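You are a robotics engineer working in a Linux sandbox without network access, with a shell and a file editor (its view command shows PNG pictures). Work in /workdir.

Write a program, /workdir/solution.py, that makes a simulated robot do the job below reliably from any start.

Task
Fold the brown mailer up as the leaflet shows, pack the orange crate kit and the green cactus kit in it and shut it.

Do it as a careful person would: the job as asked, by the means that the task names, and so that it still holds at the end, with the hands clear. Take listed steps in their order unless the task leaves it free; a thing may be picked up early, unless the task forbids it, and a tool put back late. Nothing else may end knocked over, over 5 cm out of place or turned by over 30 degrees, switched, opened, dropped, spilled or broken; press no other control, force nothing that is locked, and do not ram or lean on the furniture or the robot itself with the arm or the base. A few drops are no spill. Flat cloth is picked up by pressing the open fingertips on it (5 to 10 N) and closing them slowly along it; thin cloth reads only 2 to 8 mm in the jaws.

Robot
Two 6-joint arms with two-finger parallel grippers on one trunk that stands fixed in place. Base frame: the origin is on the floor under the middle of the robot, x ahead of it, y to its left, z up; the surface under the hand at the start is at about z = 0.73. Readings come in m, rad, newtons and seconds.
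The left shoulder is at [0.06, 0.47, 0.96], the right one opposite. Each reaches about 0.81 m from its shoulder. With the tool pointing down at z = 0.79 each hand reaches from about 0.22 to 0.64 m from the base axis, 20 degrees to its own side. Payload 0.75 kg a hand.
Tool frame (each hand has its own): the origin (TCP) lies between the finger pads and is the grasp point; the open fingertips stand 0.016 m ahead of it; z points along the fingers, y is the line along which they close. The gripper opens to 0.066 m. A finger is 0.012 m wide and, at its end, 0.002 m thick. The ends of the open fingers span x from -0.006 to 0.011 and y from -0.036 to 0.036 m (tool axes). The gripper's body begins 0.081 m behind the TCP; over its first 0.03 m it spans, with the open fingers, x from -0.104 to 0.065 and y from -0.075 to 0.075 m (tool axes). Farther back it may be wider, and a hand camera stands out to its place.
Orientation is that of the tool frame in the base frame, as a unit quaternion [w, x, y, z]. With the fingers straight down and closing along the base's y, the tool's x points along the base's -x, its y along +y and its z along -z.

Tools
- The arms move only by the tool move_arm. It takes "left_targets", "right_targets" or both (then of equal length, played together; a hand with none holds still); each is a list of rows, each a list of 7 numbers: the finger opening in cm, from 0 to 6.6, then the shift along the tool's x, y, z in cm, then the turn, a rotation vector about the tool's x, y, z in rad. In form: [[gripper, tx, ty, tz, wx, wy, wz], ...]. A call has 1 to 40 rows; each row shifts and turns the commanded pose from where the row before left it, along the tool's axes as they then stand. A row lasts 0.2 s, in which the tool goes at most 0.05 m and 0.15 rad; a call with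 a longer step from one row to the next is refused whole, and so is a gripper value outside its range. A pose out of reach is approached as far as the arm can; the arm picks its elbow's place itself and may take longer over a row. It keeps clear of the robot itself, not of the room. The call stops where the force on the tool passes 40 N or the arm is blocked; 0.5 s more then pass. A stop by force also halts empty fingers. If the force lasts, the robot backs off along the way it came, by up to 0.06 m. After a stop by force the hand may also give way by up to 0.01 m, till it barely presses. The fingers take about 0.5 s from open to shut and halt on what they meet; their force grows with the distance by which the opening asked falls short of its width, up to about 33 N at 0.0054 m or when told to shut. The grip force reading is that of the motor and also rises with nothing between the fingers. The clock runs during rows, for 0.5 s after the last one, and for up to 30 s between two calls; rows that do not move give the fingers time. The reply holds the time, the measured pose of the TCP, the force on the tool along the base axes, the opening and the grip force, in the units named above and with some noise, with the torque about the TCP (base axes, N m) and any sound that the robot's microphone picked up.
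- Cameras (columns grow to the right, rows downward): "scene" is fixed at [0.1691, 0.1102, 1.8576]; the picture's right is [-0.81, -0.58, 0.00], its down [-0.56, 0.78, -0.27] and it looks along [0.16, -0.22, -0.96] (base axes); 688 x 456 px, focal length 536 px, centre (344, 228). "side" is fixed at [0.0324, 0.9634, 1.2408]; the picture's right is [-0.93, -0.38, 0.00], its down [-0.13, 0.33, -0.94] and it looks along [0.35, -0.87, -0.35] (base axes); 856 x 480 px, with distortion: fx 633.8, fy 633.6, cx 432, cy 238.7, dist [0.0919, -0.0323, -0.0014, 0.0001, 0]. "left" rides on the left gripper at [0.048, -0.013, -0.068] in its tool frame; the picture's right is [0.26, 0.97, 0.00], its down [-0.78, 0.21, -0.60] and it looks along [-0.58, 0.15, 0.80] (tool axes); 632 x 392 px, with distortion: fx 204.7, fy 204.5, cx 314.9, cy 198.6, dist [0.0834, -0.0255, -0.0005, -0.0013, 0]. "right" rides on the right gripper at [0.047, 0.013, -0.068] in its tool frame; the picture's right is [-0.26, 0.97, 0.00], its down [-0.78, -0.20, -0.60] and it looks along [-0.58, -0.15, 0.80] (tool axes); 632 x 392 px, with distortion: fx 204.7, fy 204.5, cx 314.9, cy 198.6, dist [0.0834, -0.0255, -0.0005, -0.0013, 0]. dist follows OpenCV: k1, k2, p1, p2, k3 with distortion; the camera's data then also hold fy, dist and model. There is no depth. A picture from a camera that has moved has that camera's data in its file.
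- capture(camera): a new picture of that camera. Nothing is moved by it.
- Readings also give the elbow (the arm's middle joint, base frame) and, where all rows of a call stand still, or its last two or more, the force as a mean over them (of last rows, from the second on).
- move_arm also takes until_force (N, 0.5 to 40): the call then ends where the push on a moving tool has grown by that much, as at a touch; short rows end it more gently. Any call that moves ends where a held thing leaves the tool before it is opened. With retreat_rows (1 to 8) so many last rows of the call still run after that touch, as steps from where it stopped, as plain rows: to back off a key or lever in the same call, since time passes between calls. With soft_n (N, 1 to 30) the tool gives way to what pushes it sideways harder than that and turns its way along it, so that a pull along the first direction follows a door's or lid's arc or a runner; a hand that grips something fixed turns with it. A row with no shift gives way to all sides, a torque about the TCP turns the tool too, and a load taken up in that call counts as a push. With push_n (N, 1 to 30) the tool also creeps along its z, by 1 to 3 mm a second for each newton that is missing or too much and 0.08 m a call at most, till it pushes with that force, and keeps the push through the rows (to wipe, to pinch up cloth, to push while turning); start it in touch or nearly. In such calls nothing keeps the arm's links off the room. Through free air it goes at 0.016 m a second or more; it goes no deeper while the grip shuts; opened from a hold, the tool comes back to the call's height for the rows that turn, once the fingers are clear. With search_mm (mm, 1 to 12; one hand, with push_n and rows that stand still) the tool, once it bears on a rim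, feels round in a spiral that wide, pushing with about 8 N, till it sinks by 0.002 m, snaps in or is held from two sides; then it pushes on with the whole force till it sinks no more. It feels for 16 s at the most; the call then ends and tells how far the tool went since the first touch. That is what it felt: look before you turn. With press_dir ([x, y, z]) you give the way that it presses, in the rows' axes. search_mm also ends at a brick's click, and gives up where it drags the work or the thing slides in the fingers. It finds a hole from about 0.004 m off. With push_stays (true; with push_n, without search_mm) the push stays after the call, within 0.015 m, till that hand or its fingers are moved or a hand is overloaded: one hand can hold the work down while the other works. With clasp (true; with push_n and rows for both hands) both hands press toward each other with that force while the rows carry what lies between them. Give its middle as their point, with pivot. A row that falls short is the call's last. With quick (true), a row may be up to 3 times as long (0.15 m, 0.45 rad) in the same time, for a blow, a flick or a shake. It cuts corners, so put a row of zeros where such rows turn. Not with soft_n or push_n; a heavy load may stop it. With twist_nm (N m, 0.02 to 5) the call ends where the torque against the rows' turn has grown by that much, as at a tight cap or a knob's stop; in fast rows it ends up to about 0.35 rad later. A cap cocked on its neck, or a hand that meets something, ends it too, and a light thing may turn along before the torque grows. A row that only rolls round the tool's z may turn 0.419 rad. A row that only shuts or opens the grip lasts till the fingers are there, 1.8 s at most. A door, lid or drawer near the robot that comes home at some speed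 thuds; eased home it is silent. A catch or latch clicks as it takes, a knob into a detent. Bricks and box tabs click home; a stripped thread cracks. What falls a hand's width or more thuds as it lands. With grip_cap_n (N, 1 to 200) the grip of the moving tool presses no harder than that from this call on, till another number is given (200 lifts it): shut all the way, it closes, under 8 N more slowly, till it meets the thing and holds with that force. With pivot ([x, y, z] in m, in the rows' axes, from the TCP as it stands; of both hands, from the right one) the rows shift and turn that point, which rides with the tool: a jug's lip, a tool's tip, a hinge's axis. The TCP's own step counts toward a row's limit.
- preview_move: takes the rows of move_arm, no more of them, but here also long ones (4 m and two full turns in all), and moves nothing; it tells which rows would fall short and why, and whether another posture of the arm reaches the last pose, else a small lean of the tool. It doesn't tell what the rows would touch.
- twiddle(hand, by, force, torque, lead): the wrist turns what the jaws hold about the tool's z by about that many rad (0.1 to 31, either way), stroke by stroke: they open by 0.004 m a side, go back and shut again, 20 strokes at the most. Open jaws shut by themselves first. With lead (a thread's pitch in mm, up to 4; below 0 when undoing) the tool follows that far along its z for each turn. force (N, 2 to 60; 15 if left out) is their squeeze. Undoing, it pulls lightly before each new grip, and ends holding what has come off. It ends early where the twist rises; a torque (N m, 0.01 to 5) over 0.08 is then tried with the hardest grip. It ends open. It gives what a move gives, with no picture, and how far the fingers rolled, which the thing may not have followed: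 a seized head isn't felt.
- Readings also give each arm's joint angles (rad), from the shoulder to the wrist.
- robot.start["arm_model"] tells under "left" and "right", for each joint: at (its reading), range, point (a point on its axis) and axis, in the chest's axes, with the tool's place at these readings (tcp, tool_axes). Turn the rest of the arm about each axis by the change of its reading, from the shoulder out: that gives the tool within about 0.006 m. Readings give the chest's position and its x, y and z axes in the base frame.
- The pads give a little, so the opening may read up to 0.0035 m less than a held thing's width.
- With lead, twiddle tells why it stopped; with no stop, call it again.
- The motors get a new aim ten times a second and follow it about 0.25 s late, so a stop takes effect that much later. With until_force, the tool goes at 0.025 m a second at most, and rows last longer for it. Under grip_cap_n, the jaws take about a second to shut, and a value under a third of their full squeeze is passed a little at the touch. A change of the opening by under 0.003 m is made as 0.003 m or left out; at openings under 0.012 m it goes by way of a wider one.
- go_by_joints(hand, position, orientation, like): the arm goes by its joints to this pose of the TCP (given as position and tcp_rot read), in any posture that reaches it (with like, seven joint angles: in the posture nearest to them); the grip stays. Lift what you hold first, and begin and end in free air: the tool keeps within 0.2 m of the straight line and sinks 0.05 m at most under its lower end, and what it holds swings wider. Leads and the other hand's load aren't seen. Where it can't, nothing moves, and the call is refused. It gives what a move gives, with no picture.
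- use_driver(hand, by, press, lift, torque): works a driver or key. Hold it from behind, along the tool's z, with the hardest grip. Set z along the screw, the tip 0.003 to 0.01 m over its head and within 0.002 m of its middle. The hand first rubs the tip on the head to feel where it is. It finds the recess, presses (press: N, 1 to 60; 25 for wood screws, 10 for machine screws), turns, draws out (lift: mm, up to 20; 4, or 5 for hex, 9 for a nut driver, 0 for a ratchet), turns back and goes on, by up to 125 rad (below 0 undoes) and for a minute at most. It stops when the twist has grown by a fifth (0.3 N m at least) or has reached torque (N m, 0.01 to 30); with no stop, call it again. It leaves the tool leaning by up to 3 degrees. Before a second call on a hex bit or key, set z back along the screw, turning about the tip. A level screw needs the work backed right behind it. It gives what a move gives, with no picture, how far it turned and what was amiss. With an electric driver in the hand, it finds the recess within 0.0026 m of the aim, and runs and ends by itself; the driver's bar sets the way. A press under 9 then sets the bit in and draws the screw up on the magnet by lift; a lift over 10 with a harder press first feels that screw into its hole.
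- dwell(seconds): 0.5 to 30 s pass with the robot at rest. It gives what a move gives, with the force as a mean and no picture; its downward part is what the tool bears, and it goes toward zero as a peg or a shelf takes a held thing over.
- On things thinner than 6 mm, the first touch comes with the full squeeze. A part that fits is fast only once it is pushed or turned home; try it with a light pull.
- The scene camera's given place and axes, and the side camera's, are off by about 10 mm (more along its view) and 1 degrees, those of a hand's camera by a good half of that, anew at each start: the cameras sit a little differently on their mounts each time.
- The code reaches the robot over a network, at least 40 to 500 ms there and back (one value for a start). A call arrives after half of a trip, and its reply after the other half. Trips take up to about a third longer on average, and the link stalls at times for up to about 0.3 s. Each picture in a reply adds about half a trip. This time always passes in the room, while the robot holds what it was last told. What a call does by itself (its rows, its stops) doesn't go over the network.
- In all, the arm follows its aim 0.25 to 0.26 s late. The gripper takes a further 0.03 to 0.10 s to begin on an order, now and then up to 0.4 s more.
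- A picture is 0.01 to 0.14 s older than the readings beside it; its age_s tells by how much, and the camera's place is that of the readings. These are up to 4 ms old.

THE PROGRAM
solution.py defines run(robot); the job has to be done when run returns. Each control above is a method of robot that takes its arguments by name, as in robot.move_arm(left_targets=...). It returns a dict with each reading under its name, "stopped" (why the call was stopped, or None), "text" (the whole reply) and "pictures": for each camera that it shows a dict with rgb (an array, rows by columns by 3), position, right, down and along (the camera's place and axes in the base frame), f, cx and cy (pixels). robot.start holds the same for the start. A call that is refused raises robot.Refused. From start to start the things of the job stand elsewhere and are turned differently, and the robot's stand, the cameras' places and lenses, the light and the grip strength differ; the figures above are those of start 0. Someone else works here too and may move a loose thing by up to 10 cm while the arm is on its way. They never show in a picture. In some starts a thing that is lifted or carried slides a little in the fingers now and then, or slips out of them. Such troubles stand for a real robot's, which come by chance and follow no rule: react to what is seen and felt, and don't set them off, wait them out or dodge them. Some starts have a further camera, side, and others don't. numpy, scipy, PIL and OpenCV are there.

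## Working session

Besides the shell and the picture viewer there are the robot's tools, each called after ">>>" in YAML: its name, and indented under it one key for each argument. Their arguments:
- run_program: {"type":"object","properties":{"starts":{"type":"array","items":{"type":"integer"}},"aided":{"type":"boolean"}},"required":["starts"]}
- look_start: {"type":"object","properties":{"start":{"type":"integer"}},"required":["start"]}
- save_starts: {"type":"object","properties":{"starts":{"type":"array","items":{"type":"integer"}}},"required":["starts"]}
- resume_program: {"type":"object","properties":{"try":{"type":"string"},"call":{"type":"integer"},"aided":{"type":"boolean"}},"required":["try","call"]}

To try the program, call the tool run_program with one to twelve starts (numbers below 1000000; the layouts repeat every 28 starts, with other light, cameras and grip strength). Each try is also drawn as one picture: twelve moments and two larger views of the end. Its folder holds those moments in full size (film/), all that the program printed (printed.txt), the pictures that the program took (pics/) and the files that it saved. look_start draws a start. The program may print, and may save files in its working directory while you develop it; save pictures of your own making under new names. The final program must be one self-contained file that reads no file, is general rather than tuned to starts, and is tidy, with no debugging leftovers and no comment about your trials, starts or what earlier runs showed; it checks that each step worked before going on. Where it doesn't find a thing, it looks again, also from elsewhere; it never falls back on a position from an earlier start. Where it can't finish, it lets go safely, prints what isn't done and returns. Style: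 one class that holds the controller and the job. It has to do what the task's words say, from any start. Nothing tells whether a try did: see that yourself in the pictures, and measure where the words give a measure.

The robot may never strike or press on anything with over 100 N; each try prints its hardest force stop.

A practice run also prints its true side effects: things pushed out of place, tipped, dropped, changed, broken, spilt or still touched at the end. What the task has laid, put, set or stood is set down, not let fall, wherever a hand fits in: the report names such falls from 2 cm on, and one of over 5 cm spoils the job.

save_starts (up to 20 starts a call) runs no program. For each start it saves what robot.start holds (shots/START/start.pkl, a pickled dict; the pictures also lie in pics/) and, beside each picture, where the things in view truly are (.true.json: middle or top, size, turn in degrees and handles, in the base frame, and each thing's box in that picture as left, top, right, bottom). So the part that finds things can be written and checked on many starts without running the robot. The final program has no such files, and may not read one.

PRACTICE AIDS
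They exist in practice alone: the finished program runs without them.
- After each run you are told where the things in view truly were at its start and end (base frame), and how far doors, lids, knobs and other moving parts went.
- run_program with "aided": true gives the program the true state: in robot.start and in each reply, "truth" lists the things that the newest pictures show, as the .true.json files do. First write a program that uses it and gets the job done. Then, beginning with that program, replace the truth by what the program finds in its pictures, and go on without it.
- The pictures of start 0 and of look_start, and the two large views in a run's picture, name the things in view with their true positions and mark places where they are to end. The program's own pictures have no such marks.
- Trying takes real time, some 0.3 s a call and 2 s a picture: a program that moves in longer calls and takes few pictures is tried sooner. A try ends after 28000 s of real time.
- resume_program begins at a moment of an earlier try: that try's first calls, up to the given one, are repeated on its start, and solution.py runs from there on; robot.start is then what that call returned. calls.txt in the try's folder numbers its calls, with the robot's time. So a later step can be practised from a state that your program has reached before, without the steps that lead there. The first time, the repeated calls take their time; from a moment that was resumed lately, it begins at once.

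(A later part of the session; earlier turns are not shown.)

```bash
cd /workdir/dev; for f in dbg.py geo.py D K L exp22.py exp27.py exp28.py exp29.py exp30.py; do echo "#### $f"; cat $f; done
```

```text
#### dbg.py
import pickle,os,glob,time
from core import *
import core
np.set_printoptions(precision=1,suppress=True,linewidth=170)
class Spy:
    def __init__(s,robot,dev): s._r=robot; s._d=dev; s.start=robot.start; s.Refused=robot.Refused
    def __getattr__(s,n):
        f=getattr(s._r,n)
        def g(**k):
            r=f(**k); s._d.spy(n,k,r); return r
        return g
def start_no(): return int(os.getcwd().split('start')[-1].split('_')[0])
class Dev(Packer):
    def __init__(s,robot):
        s.out=open('log.txt','w'); s.truth={}; s.seen={}; s.log=[]; s.pics={}; s.ncall=0; s.tagname=''
        s.spy('start',{},robot.start); Packer.__init__(s,Spy(robot,s))
    def p(s,*a): print(*a,file=s.out,flush=True)
    def spy(s,n,k,r):
        if n!='start': s.ncall+=1
        if 'truth' in r:
            s.seen={t['name'].replace('brown mailer ',''):t for t in r['truth']}; s.truth.update(s.seen)
        if r.get('stopped'): s.p('   STOPPED',r['stopped'][:110])
        for l in r.get('text','').split('\n'):
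            if any(w in l for w in('sound','heard','short','click','reach')): s.p('   TEXT',l[:200])
        if n=='capture':
            c=k['camera']; p=r['pictures'][c]; name=f'{len(s.pics):02d}{s.tagname}_{c}'
            s.pics[name]=dict(p,truth=r.get('truth'),alltruth=dict(s.truth),joints={h:s.joints[h].copy() for h in HANDS},state=s.state.copy(),spread=s.spread.copy(),fold=dict(s.fold),tcp={h:s.read_tcp(h) for h in HANDS},gaps={h:s.readings[h+'_finger_gap'] for h in HANDS},shoulder=s.shoulder)
            cv2.imwrite(f'p_{name}.png',p['rgb'][:,:,::-1])
        else: s.log.append({a:b for a,b in r.items() if a not in('pictures','text','arm_model')})
    def pic(s,c,tag=''):
        s.tagname=tag; p=s.robot.capture(camera=c)['pictures'][c]; s.tagname=''; return p
    def save(s): pickle.dump((s.log,s.pics),open('log.pkl','wb'))
    def angles(s):
        return ' '.join(f"{''.join(w[0] for w in n.split()) if ' ' in n else n}={t['now']:.0f}" for n,t in sorted(s.seen.items()) if 'now' in t and abs(t['now'])>.5)
    def true_box(s):
        t=s.truth['brown mailer']; return pose([*t['centre'][:2],.73],turn(2,t['yaw']))
    def q(s,tag=''):
        m=s.truth.get('brown mailer',{}); s.p(f"{s.ncall} {s.readings['clock']:.0f}s",tag,'|',*m.get('centre',[]),m.get('yaw'),m.get('tilt'),s.angles())
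    def err(s,h):
        T=s.tip(h);G=s.goal[h][0]; return f"{h[0]} e{(T-G)[:3,3]*1000} r{np.degrees(rotvec(T[:3,:3]@G[:3,:3].T))} F{np.array(s.readings[h+'_ft_force'])}"
    SKIP=('robot','out','log','pics','readings','truth','seen')
    def mark(s,name):
        pickle.dump({k:v for k,v in s.__dict__.items() if k not in s.SKIP}|{'truth':s.truth},open(f'ck_{name}.pkl','wb')); s.p(f'CHECKPOINT {name} call {s.ncall} clock {s.readings["clock"]}')
    def load(s,run,name):
        f=glob.glob(f'/workdir/runs/{run}*/ck_{name}.pkl'); assert len(f)==1,f
        t=s.truth; s.__dict__.update(pickle.load(open(f[0],'rb'))); s.truth.update(t); s.note(s.readings)
def lean(az,el,roll=0):
    """tool pointing toward azimuth az, el below level; roll 0: hand camera underneath/behind, rail level"""
    return turn(2,az)@turn(1,90+el)@turn(2,roll)
def _probe(s,tag): s.q(tag); s.p('     ',s.err('left'),'|',s.err('right'))
Dev.probe=_probe
def _dwell(s,t): s.note(s.robot.dwell(seconds=t))
Dev.dwell=_dwell
def _sync(s,reset=False):
    """stand-in for a look: moves the estimate by what the box has truly moved"""
    m=s.truth['brown mailer']; t=np.array([*m['centre'][:2],rad(m['yaw'])])
    if reset: s.gauge=s.state[-3:]-t; s.gauge[2]=0
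    else: s.state[-3:]=t+s.gauge
Dev.sync=_sync
LONG={'front':'front wall','back':'back wall','lid':'lid','tuck':'tuck flap'}
for h in HANDS: LONG.update({f'{h} outer':f'{h} outer wall',f'{h} top':f'{h} wall top',f'{h} inner':f'{h} inner wall',f'{h} wing':f'{h} lid wing',f'{h} front ear':f'{h} front ear',f'{h} back ear':f'{h} back ear'})
def _readfold(s,*names):
    for n in names or LONG:
        if LONG[n] in s.truth: s.fold[n]=s.truth[LONG[n]]['now']
Dev.readfold=_readfold
_move=Packer.move
def _strict(s,*a,**k):
    ok=_move(s,*a,**k)
    if not ok and getattr(s,'strict',True): s.q('ABORT'); raise RuntimeError('move')
    return ok
Dev.move=_strict
#### geo.py
"""dry run: kinematics and clearances of the job's paths, no simulator"""
import pickle,os
from core import *
import core
from scipy.spatial import cKDTree
np.set_printoptions(precision=1,suppress=True,linewidth=190)
def boxpts(x,y,z,step=8):
    g=[np.linspace(a,b,max(2,int((b-a)/step)+1)) for a,b in(x,y,z)]
    P=np.stack(np.meshgrid(*g),-1).reshape(-1,3)
    return P[np.any([np.isin(P[:,i],(g[i][0],g[i][-1])) for i in range(3)],0)]
def parts(hand,gap):
    out={}
    for s,n in((1,'f+'),(-1,'f-')):
        P=[]
        for d in np.r_[0:30:2,30:98:5]:
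            w=4.8+min(d,75)*.31; t=2+min(d,75)*.39
            for u in np.linspace(-1,1,5):
                P+= [(u*w,s*gap*500,-d),(u*max(4.8,w*.45),s*(gap*500+t),-d)]
        out[n]=np.array(P)
    out['rail']=boxpts((-23,17),(-75,75),(-131,-97))
    out['d405']=np.vstack([boxpts((-110,-62),(-22,22),(-166,-100)),boxpts((-62,-20),(-15,15),(-150,-125))])
    out['cam']=boxpts((34,60),np.array((-12,12))+13*SIDE[hand],(-104,-80))
    out['body']=boxpts((-25,25),(-30,30),(-230,-131),12)
    return {k:v/1000 for k,v in out.items()}
def panel_pts(name,step=.003):
    o=np.array(PANELS[name][3],np.float32)/1000; lo,hi=o.min(0),o.max(0)
    G=np.stack(np.meshgrid(*[np.linspace(a,b,int((b-a)/step)+2) for a,b in zip(lo,hi)]),-1).reshape(-1,2)
    G=G[[cv2.pointPolygonTest(o*1000,tuple(map(float,g*1000)),True)>-.1 for g in G]]
    return np.c_[G,np.full(len(G),.0015)]
PP={n:panel_pts(n) for n in PANELS}; TREES={n:cKDTree(p) for n,p in PP.items()}
def clear(hand,T,gap,M,fold,lim=8,skip=()):
    res={}; F=panel_frames(fold)
    for k,P in parts(hand,gap).items():
        W=apply(T,P)
        if k[0]!='f':
            z=(W[:,2].min()-TABLE)*1000
            if z<lim: res[k,'table']=z
        d=np.hypot(np.maximum(W[:,0]-.18,0),np.maximum(W[:,2]-.835,0)).min()*1000
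        if d<lim+5: res[k,'plate']=d
        for n in PANELS:
            if n in skip or (k[0]=='f' and np.allclose(F[n],np.eye(4))): continue
            d=TREES[n].query(apply(inv(M@F[n]),W),distance_upper_bound=.03)[0].min()*1000-1.5
            if d<(lim if k[0]!='f' else lim/2): res[k,n]=d
    return res
def hands_apart(A,B):
    a,b=[np.vstack([apply(T,p) for p in parts(h,g).values()]) for h,(T,g) in zip(HANDS,(A,B))]
    return cKDTree(a).query(b)[0].min()*1000
def draw(items,M,fold,views=((-90,35),(0,10),(-90,90)),size=520,scale=1000,centre=(0,.02,.08)):
    ims=[]; F=panel_frames(fold)
    for az,el in views:
        e=np.array([np.cos(rad(az))*np.cos(rad(el)),np.sin(rad(az))*np.cos(rad(el)),np.sin(rad(el))]); r=np.array([-np.sin(rad(az)),np.cos(rad(az)),0]); u=np.cross(e,r)
        px=lambda P:np.round(np.c_[(P-centre)@r,-(P-centre)@u]*scale+size/2).astype(np.int32)
        im=np.full((size,size,3),255,np.uint8)
        for n in PANELS: cv2.polylines(im,[px(apply(F[n],corners(n,.0015)))],True,(30,90,160),1,cv2.LINE_AA)
        for h,T,g in items:
            for k,P in parts(h,g).items(): cv2.polylines(im,[cv2.convexHull(px(apply(inv(M)@T,P)))],True,(200,0,0) if h=='left' else (0,130,0),1,cv2.LINE_AA)
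        ims.append(im)
    return np.hstack(ims)
class R0:
    class Refused(Exception): pass
    def __init__(s,n): s.start=pickle.load(open(f'/workdir/shots/{n%28}/start.pkl','rb'))
class Dry:
    """mixin: replaces motion and sight"""
    verbose=True
    def begin(s,x,y,yaw): s.state[-3:]=x,y,rad(yaw); s.rows=0; s.n=0; s.cmd={}; s.snaps=[]
    def p(s,*a): print(*a)
    def move(s,speed=.2,spin=.65,rest=0,free=False,**paths):
        import traceback
        extra={k:paths.pop(k) for k in list(paths) if k not in HANDS}
        rows={h:s.sampled(h,p if isinstance(p,list) else [p],speed,spin) for h,p in paths.items()}
        N=max(map(len,rows.values())); s.rows+=N+rest+3; s.n+=1; worst={}; msg=[]; hh=ca=1e3; lo={h:np.full(6,9.) for h in rows}; hi={h:-lo[h] for h in rows}; jump=0
        for i in range(N):
            for h,r in rows.items():
                s.goal[h]=T,g,f=r[min(i,len(r)-1)]; q=inverse(inv(s.shoulder[h])@T,s.joints[h]); jump=max(jump,np.abs(q-s.joints[h]).max()); s.joints[h]=s.planned[h]=q
                lo[h]=np.minimum(lo[h],q); hi[h]=np.maximum(hi[h],q)
                s.cmd[h]=s.shoulder[h]@forward(q+GIVE*(forward(q)[1].T@f))[0],g
                for k,d in clear(h,T,g,s.mailer(),s.fold).items(): worst[(h[0],)+k]=min(d,worst.get((h[0],)+k,99))
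            hh=min(hh,hands_apart(*[s.goal[h][:2] for h in HANDS]))
            if hh<70 and len(s.cmd)==2: ca=min(ca,hands_apart(*[s.cmd[h] for h in HANDS]))
        for h in rows:
            if lo[h][2]<.55: msg.append(f'{h} REACH q3={lo[h][2]:.2f}')
            if lo[h][4]<.26 and hi[h][4]>-.26: msg.append(f'{h} SING q5={lo[h][4]:.2f}..{hi[h][4]:.2f}')
            if hi[h][1]>1.14: msg.append(f'{h} Q2LIM {hi[h][1]:.2f}')
            if hi[h][4]>2.1 or lo[h][4]<-1.75: msg.append(f'{h} Q5LIM')
            for j in(3,5):
                if max(hi[h][j],-lo[h][j])>2.9: msg.append(f'{h} Q{j+1}LIM {lo[h][j]:.2f}..{hi[h][j]:.2f}')
        if jump>.45: msg.append(f'JUMP {jump:.2f}')
        if hh<20 or ca<12: msg.append(f'HANDS {hh:.0f} cmd {ca:.0f}')
        st=[f'{f.name}:{f.lineno}' for f in traceback.extract_stack()[:-1] if f.name not in('<module>','run')][-2:]
        c=' '.join(f"{a}.{b}/{''.join(w[0] for w in n.split()) if ' ' in n else n}={d:.0f}" for (a,b,n),d in worst.items())
        if s.verbose or msg or c: print(s.n,'>'.join(st),''.join(h[0] for h in rows),N,*msg,c)
        s.snaps.append(([(h,*s.goal[h][:2]) for h in HANDS],s.mailer(),dict(s.fold)))
        return True
    def tip(s,hand,joints=None,state=None): return s.shoulder[hand]@forward(s.joints[hand] if joints is None else joints)[0]
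    def show(s,*ns,**k): cv2.imwrite('/workdir/tmp/a.png',np.vstack([draw(*s.snaps[n-1],**k) for n in ns]))
def cloud(hand,T,gap,every=3): return np.vstack([apply(T,p[::every]) for p in parts(hand,gap).values()])
def card(M,fold,raised=True):
    F=panel_frames(fold); P=[apply(M@F[n],PP[n][::2]) for n in PANELS if not np.allclose(F[n],np.eye(4))]
    return np.vstack(P) if P else np.zeros((0,3))
def kin_margin(d,h,T):
    q=inverse(inv(d.shoulder[h])@T,np.array([0,0,1.5,0,1.,0]))
    return min((q[2]-.55)*100,(1.15-q[1])*200,(abs(q[4])-.26)*100,(2.1-q[4])*100,(2.9-abs(q[5]))*100,(2.9-abs(q[3]))*100)
def search_holder(d,h,others,folds,ranges,n=1500,gap=0,top=5,z=3):
    """others: (pose,gap) of the other hand; folds: fold dicts; ranges: x,y,az,slope,roll"""
    o='left' if h=='right' else 'right'; M=d.mailer()
    TH=cKDTree(np.vstack([cloud(o,k[0],k[1]) for k in others])); C=np.vstack([card(M,f) for f in folds]+[np.full((1,3),9.)]); TC=cKDTree(C)
    PS=parts(h,gap); P=np.vstack([p[::3] for p in PS.values()]); B=np.vstack([p[::3] for k,p in PS.items() if k[0]!='f'])
    def score(v):
        T=d.spot(h,(v[0],v[1],z),*v[2:]); k=kin_margin(d,h,T)
        if k<0: return (k,k,0,0,0)
        W=apply(T,P); b=apply(T,B)
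        s=(k+15,TH.query(W,distance_upper_bound=.06)[0].min()*1000-8,TC.query(W,distance_upper_bound=.06)[0].min()*1000,min((b[:,2].min()-TABLE)*1000,np.hypot(np.maximum(W[:,0]-.18,0),np.maximum(W[:,2]-.835,0)).min()*1000))
        return (min(s),*s)
    R=np.array(ranges,float); rng=np.random.default_rng(0); V=rng.uniform(R[:,0],R[:,1],(n//2,5)); S=[score(v) for v in V]
    for it in range(10):
        best=np.argsort([-s[0] for s in S])[:12]; N=np.clip(V[rng.choice(best,n//20)]+rng.normal(0,1,(n//20,5))*(R[:,1]-R[:,0])*.06,R[:,0],R[:,1])
        V=np.vstack([V,N]); S+=[score(v) for v in N]
    shown=[]
    for i in np.argsort([-s[0] for s in S]):
        if all(np.abs((V[i]-u)/(R[:,1]-R[:,0]+1e-6)).max()>.25 for u in shown):
            shown.append(V[i]); print(np.round(V[i]),'min,kin+15,hand-8,card,table',np.round(S[i]))
            if len(shown)>=top: break
def best_orientation(d,h,point,fold,ranges,other=None,touch=(),n=500,gap=0,near=None):
    """orientation with most clearance; fingers may touch the panels in `touch`"""
    M=d.mailer(); F=panel_frames(fold); PS=parts(h,gap)
    def tree(names): return cKDTree(np.vstack([apply(M@F[k],PP[k]) for k in names if not np.allclose(F[k],np.eye(4))]+[np.full((1,3),9.)]))
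    TA=tree(PANELS); TF=tree([k for k in PANELS if k not in touch]); TH=cKDTree(cloud(*other)) if other else None
    B=np.vstack([p[::2] for k,p in PS.items() if k[0]!='f']); Fi=np.vstack([p[::2] for k,p in PS.items() if k[0]=='f'])
    def score(v):
        T=d.spot(h,point,*v); k=kin_margin(d,h,T); b=apply(T,B); f=apply(T,Fi)
        s=(k+12,TA.query(b,distance_upper_bound=.05)[0].min()*1000,TF.query(f,distance_upper_bound=.05)[0].min()*1000+12,(b[:,2].min()-TABLE)*1000,TH.query(b,distance_upper_bound=.06)[0].min()*1000-8 if TH else 99)
        return (min(min(s),25)-(0 if near is None else .08*norm(v-near)),*s)
    R=np.array(ranges,float); rng=np.random.default_rng(0); V=rng.uniform(R[:,0],R[:,1],(n//2,3)); S=[score(v) for v in V]
    for it in range(8):
        best=np.argsort([-s[0] for s in S])[:6]; N=np.clip(V[rng.choice(best,n//16)]+rng.normal(0,1,(n//16,3))*(R[:,1]-R[:,0])*.04,R[:,0],R[:,1])
        V=np.vstack([V,N]); S+=[score(v) for v in N]
    i=np.argmax([s[0] for s in S]); print(np.round(point),np.round(V[i]),'kin+12,body,finger+12,table,hand-8',np.round(S[i][1:])); return V[i]
#### D
#!/bin/bash
# dev/D module 'setup' 'code'...   dry run without finger-contact noise
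m=$1; shift
X=$m python3 /workdir/tmp/d2.py "d.readings['right_grasp_force']=0;d.readings['left_grasp_force']=0" "$@" 2>&1 | sed -E 's/ [lr].f[+-]\/[a-z]+=[-0-9]+//g' | awk '(NF>4 && !/^==/) || /Error/' | cut -c1-170
#### K
#!/bin/bash
# compact log without the wall angles
/workdir/dev/L "$@" | sed -E 's/ ([lr](ow|wt|iw|be|fe))=[-0-9]+//g' | cut -c1-170
#### L
#!/bin/bash
# L run [from] [to]: compact log
f=$(ls -d /workdir/runs/$(printf %03d ${1%%_*})_*${2:-}* | head -1)/log.txt
sed -E 's/ r\[[^]]*\]//g; s/\[ +/[/g; s/ +/ /g; s/ \]/]/g; s/ 0\.73[12] / /' $f | cut -c1-230 | sed -n "${3:-1},${4:-400}p"
#### exp22.py
from exp21 import *
BOX={'back':88,'lid':-8,'front':89}|{f'{h} {n}':a for h in HANDS for n,a in (('front ear',90),('back ear',90),('outer',90),('top',82),('inner',98))}
def clear_off(d):
    d.sync(); d.fly(left=d.spot('left',(200,-30,150),180,85,90)); d.drag('right',np.r_[.37-d.state[-3],-.025-d.state[-2],0]); d.q('dragged'); d.lift('right',by=90); d.sync()
    d.fly(left=d.spot('left',(170,-30,150),180,85,90),right=[d.spot('right',(120,-20,150),180,75,150),d.spot('right',(200,-20,150),180,85,90)]); d.fold=dict(BOX)
def pack(d,h,kit,x,slope=72,roll=0,y=-10):
    c,yaw,width=kit; M=d.mailer(); hold=inv(M)@d.spot(h,(0,y,7),90,slope,roll)
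    put=M@pose(mm(x,0,3))@hold
    q=lambda T:inverse(inv(d.shoulder[h])@T)
    get=min((pose([*c[:2],TABLE],turn(2,yaw+a))@hold for a in(-90,90)),key=lambda T:abs(q(T)[5]-q(put)[5]))
    up=lambda T,z:shifted(T,mm(0,0,z))
    d.fly(gap=OPEN,**{h:[up(get,110),up(get,35)]}); d.move(speed=.08,rest=1,**{h:get}); g=d.grip(h,0,12); d.q(f'gripped {g} '+d.err(h))
    d.move(**{h:up(get,110)}); d.sync(); put=d.mailer()@pose(mm(x,0,3))@hold
    d.fly(**{h:[shifted(put@pose(mm(0,0,-95)),d.toward(h,mm(180,-20,0))),put@pose(mm(0,0,-85))]}); d.move(speed=.08,rest=2,**{h:up(put,-1)}); d.q('down '+d.err(h))
    d.grip(h,width+.007); d.move(speed=.1,**{h:put@pose(mm(0,0,-95))}); d.q('packed')
def kit(d,n):
    t=d.truth[n]; d.p(n,t['centre'],t['yaw'],t['tilt']); return t['centre'],t['yaw'],t['size'][1]
def packing(d):
    clear_off(d); pack(d,'left',kit(d,'orange crate kit'),25); pack(d,'left',kit(d,'green cactus kit'),-30)
    d.fly(left=d.spot('left',(200,-20,170),180,85,90)); kit(d,'orange crate kit'); kit(d,'green cactus kit'); d.pic('scene'); d.mark('packed')
def tuck(d,h,top=110,heading=190,up=-1):
    d.sync(); d.readfold('back','lid','tuck')
    at=lambda a,back=0:nip(d,h,'tuck',(57,254),heading,{'tuck':a},up,back)
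    d.fly(gap=.045,**{h:[shifted(at(0,70),mm(0,0,20)),at(0,50)]}); d.move(speed=.1,**{h:at(0)}); d.q('at '+d.err(h)); d.pic(h); d.grip(h,0); d.q('pinched '+G(d,h)+d.err(h))
    steps(d,[at(a) for a in np.linspace(0,top,12)[1:]],4,hand=h); r=.6*(top-15)
    steps(d,[at(a) for a in np.linspace(top,r,6)[1:]],6,hand=h); d.grip(h,.03); d.move(speed=.15,**{h:at(r,70)}); d.q('tucked'); d.fold['tuck']=r
    d.fly(**{h:d.spot(h,(200,20,200),180,70,45)}); d.mark('tucked')
def wings(d,heading=242,top=100):
    d.sync(); d.readfold('back','lid','tuck','left wing','right wing')
    at=lambda h,a,back=0:nip(d,h,'wing',(114,184),heading,{'wing':a},back=back)
    w={h:d.fold.get(own(h,'wing'),0) for h in HANDS}
    d.fly(gap=.04,**{h:[at(h,w[h],55),at(h,w[h])] for h in HANDS}); d.move(rest=5,**{h:(at(h,w[h]),0) for h in HANDS}); d.q('pinched '+G(d,'left')+G(d,'right'))
    r=.6*(top-15)
    for h in HANDS:
        steps(d,[at(h,a) for a in np.linspace(w[h],top,10)[1:]],5,hand=h); steps(d,[at(h,a) for a in np.linspace(top,r,6)[1:]],6,hand=h); d.fold[own(h,'wing')]=r
    d.move(rest=3,**{h:(at(h,r),.03) for h in HANDS}); d.move(speed=.15,**{h:at(h,r,55) for h in HANDS}); d.q('winged'); d.mark('winged')

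def all1(d): packing(d); tuck(d,'right'); wings(d)
#### exp27.py
from exp26 import *
def guard(d,*hs,lim=12):
    for h in hs:
        if apart(d.tip(h),d.goal[h][0])[0]>lim/1000: d.q('JAM'); raise RuntimeError
def wings(d,heading=257,lid=44,tilt=9,top=93,pt=(112,190)):
    d.sync(); d.readfold('back','lid','tuck','left wing','right wing'); l0=d.fold['lid']
    def at(h,a,l,back=0):
        return nip(d,h,'wing',pt,heading,{'wing':a,'lid':l})@pose(rotation=turn(0,-SIDE[h]*tilt*np.clip((a-60)/(top-60),0,1)))@pose(mm(0,0,-back))
    w={h:d.fold.get(own(h,'wing'),0) for h in HANDS}
    d.fly(gap=.04,**{h:[at(h,w[h],l0,55),at(h,w[h],l0)] for h in HANDS}); d.move(rest=5,**{h:(at(h,w[h],l0),0) for h in HANDS}); d.q('pinched '+G(d,'left')+G(d,'right'))
    def both(keys,tag): d.move(speed=.07,**{h:[at(h,*k(h)) for k in keys] for h in HANDS}); d.q(tag+' '+G(d,'left')+d.err('left')+d.err('right')); d.fold.update({own(h,'wing'):keys[-1](h)[0] for h in HANDS},lid=keys[-1]('left')[1]); guard(d,*HANDS)
    both([lambda h,s=s:(w[h]+s*(top-w[h]),l0) for s in np.linspace(0,1,9)],'in')
    for a,b in((l0,15),(15,30),(30,lid)): both([lambda h,l=l:(top,l) for l in np.linspace(a,b,4)[1:]],'down')
    d.grip('right',.02); d.q('let go'); d.move(speed=.15,right=at('right',top,lid,45)); d.fly(right=d.spot('right',(190,-60,190),160,50,45)); d.q('lowered'); d.mark('lowered')
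def tuck(d,h,x=63,s=28,heading=162,top=113,up=-1):
    o=HANDS[h=='left']; d.sync(); d.readfold('back','lid','tuck'); l0,u0=d.fold['lid'],d.fold['tuck']
    def at(l,u,back=0): return nip(d,h,'tuck',(x,229.5+s),heading,{'tuck':u,'lid':l},up)@pose(mm(0,0,-back))
    d.fly(gap=.04,**{h:[shifted(at(l0,u0,70),mm(0,0,15)),at(l0,u0,40)]}); d.move(speed=.1,**{h:at(l0,u0)}); d.q('at '+d.err(h)); d.pic(h); d.grip(h,0); d.q('pinched '+G(d,h)+d.err(h))
    d.grip(o,.02); d.move(speed=.15,**{o:d.goal[o][0]@pose(mm(0,0,-45))}); d.fly(**{o:d.spot(o,(190,-40,190),170,55,70)}); d.q('alone'); d.mark('alone')
    for (la,ua),(lb,ub) in zip(*(lambda k:(k,k[1:]))([(l0,u0),(48,60),(50,100),(52,top),(60,top),(67,top-3)])):
        n=int(max(abs(lb-la),abs(ub-ua))/8)+2
        steps(d,[at(l,u) for l,u in zip(np.linspace(la,lb,n)[1:],np.linspace(ua,ub,n)[1:])],20,hand=h,speed=.06); d.fold.update(lid=lb,tuck=ub); guard(d,h,lim=15)
    d.mark('in'); d.pic(h); d.grip(h,.014); d.q('opened'); d.move(speed=.06,**{h:at(67,top-3,45)}); d.q('out'); d.mark('inserted')
#### exp28.py
from exp27 import *
def flatten(d,h='right'):
    o=HANDS[h=='left']; d.sync(); d.readfold('lid'); l0=d.fold['lid']
    at=lambda l,off=0:d.spot(h,d.on(h,'lid',(35,119.5+85,-1-off),{'lid':l}),190,55,90)
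    d.fly(gap=0,**{h:[shifted(at(l0,25),d.toward(h,mm(80,0,30))),at(l0,20)]}); d.move(speed=.06,**{h:at(l0,-2)}); d.q('on '+d.err(h))
    d.grip(o,.02); d.q('let go'); d.move(speed=.15,**{o:d.goal[o][0]@pose(mm(0,0,-45))}); d.fly(**{o:d.spot(o,(190,-40,170),170,55,45)}); d.q('alone')
    steps(d,[at(l) for l in np.linspace(l0,86,7)[1:]],3,hand=h,speed=.07); guard(d,h)
    steps(d,[at(l) for l in (70,55,45)]+[at(42,25)],4,hand=h,speed=.1); d.fly(**{h:d.spot(h,(190,-40,190),170,55,45)}); d.q('rest'); d.mark('flattened')
def tuck(d,h,x=63,s=28,heading=162,top=113,up=-1):
    o=HANDS[h=='left']; d.sync(); d.readfold('back','lid','tuck'); l0,u0=d.fold['lid'],d.fold['tuck']
    def at(l,u,back=0): return nip(d,h,'tuck',(x,229.5+s),heading,{'tuck':u,'lid':l},up)@pose(mm(0,0,-back))
    R=d.spot(o,(80,-14,68),180,50,0)
    d.fly(gap=.04,**{h:[shifted(at(l0,u0,70),mm(0,0,15)),at(l0,u0,40)],o:shifted(R,d.toward(o,mm(35,0,45)))})
    d.move(speed=.06,**{o:[shifted(R,d.toward(o,mm(5,0,8))),R,(R,.04,[0,0,-14])]}); d.q('held '+d.err(o))
    d.move(speed=.1,**{h:at(l0,u0)}); d.grip(h,0); d.q('pinched '+G(d,h)+d.err(h))
    for (la,ua),(lb,ub) in zip(*(lambda k:(k,k[1:]))([(l0,u0),(46,15),(47,35),(48,60),(50,100),(52,top),(60,top),(67,top-3)])):
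        n=int(max(abs(lb-la),abs(ub-ua))/8)+2
        steps(d,[at(l,u) for l,u in zip(np.linspace(la,lb,n)[1:],np.linspace(ua,ub,n)[1:])],20,hand=h,speed=.06); d.fold.update(lid=lb,tuck=ub); guard(d,h,lim=15)
        if hasattr(d,'truth') and d.truth['brown mailer']['tilt']>12: raise RuntimeError
    d.mark('in'); d.pic(h); d.grip(h,.014); d.q('opened'); d.move(speed=.06,**{h:at(67,top-3,45)}); d.q('out')
    d.move(speed=.1,**{o:[R,shifted(R,d.toward(o,mm(30,0,40)))]}); d.fly(**{o:d.spot(o,(190,-40,170),170,55,45)}); d.mark('inserted')
def press(d,h):
    d.sync(); d.readfold('lid'); l0=d.fold['lid']
    at=lambda l,off=0:d.spot(h,d.on(h,'lid',(10,119.5+92,-1-off),{'lid':l}),180,70,90)
    d.fly(gap=0,**{h:[shifted(at(l0,20),d.toward(h,mm(130,0,40))),at(l0,20)]}); steps(d,[at(l) for l in np.linspace(l0,84,4)],2,hand=h,speed=.05); guard(d,h,lim=15)
    steps(d,[at(90),(at(90),0,[0,0,-6]),(at(90),0,[0,0,-12])],1,hand=h,speed=.04,rest=2); d.lift(h,by=80); d.q('shut'); d.dwell(10); d.q('later'); d.pic(h); d.pic('scene'); d.mark('shut')
#### exp29.py
from exp28 import *
def wings(d,heading=258,lid=52,tilt=9,top=93,pt=(108,193)):
    d.sync(); d.readfold('back','lid','tuck','left wing','right wing'); l0=d.fold['lid']
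    def at(h,a,l,back=0):
        return nip(d,h,'wing',pt,heading,{'wing':a,'lid':l})@pose(rotation=turn(0,-SIDE[h]*tilt*np.clip((a-60)/(top-60),0,1)))@pose(mm(0,0,-back))
    w={h:d.fold.get(own(h,'wing'),0) for h in HANDS}
    d.fly(gap=.04,**{h:[at(h,w[h],l0,55),at(h,w[h],l0)] for h in HANDS}); d.move(rest=5,**{h:(at(h,w[h],l0),0) for h in HANDS}); d.q('pinched '+G(d,'left')+G(d,'right'))
    def both(keys,tag): d.move(speed=.07,**{h:[at(h,*k(h)) for k in keys] for h in HANDS}); d.q(tag+' '+G(d,'left')+d.err('left')+d.err('right')); d.fold.update({own(h,'wing'):keys[-1](h)[0] for h in HANDS},lid=keys[-1]('left')[1]); guard(d,*HANDS)
    both([lambda h,s=s:(w[h]+s*(top-w[h]),l0) for s in np.linspace(0,1,9)],'in')
    for a,b in((l0,25),(25,lid),(lid,32)): both([lambda h,l=l:(top,l) for l in np.linspace(a,b,5)[1:]],'down')
    d.move(rest=3,**{h:(at(h,top,32),.018) for h in HANDS}); d.q('let go'); d.move(speed=.15,**{h:at(h,top,32,45) for h in HANDS}); d.q('lowered')
    d.fly(**{h:d.spot(h,(190,-50,180),170,55,45) for h in HANDS}); d.q('away'); d.mark('lowered')
#### exp30.py
from exp29 import *
def pretuck(d,h,lean=-24,top=88,x=12,roll=1):
    o=HANDS[h=='left']; d.sync(); d.readfold('back','lid','tuck'); l0,u0=d.fold['lid'],d.fold['tuck']
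    def at(l,u,back=0): return nip(d,h,'tuck',(x,229.5+26),270,{'tuck':u,'lid':l},roll)@pose(mm(0,0,-back))
    H=(35,-8,180,60,180)
    d.fly(gap=.03,**{o:[d.spot(o,(130,-10,150),*H[2:]),d.spot(o,(H[0]+25,H[1],90),*H[2:])]})
    hold2(d,o,d.spot(o,(*H[:2],21),*H[2:]),gap=.026,force=14); d.q('held '+d.err(o))
    d.fly(gap=.04,**{h:[at(l0,u0,60),at(l0,u0)]}); d.grip(h,0); d.q('pinched '+G(d,h)+d.err(h))
    r=.6*(top-15)
    for (la,ua),(lb,ub) in zip(*(lambda k:(k,k[1:]))([(l0,u0),(l0-6,30),(lean,top),(-8,r)])):
        n=int(max(abs(lb-la),abs(ub-ua))/8)+2
        steps(d,[at(l,u) for l,u in zip(np.linspace(la,lb,n)[1:],np.linspace(ua,ub,n)[1:])],20,hand=h,speed=.08); d.fold.update(lid=lb,tuck=ub); guard(d,h,lim=20)
    d.grip(h,.03); d.move(speed=.15,**{h:at(-8,r,50)}); d.fly(**{h:d.spot(h,(190,-30,220),170,70,45)}); d.lift(o,by=40); d.fly(**{o:[d.spot(o,(130,-20,140),*H[2:]),d.spot(o,(190,-30,190),170,70,45)]}); d.q('pretucked'); d.mark('pretucked')
```

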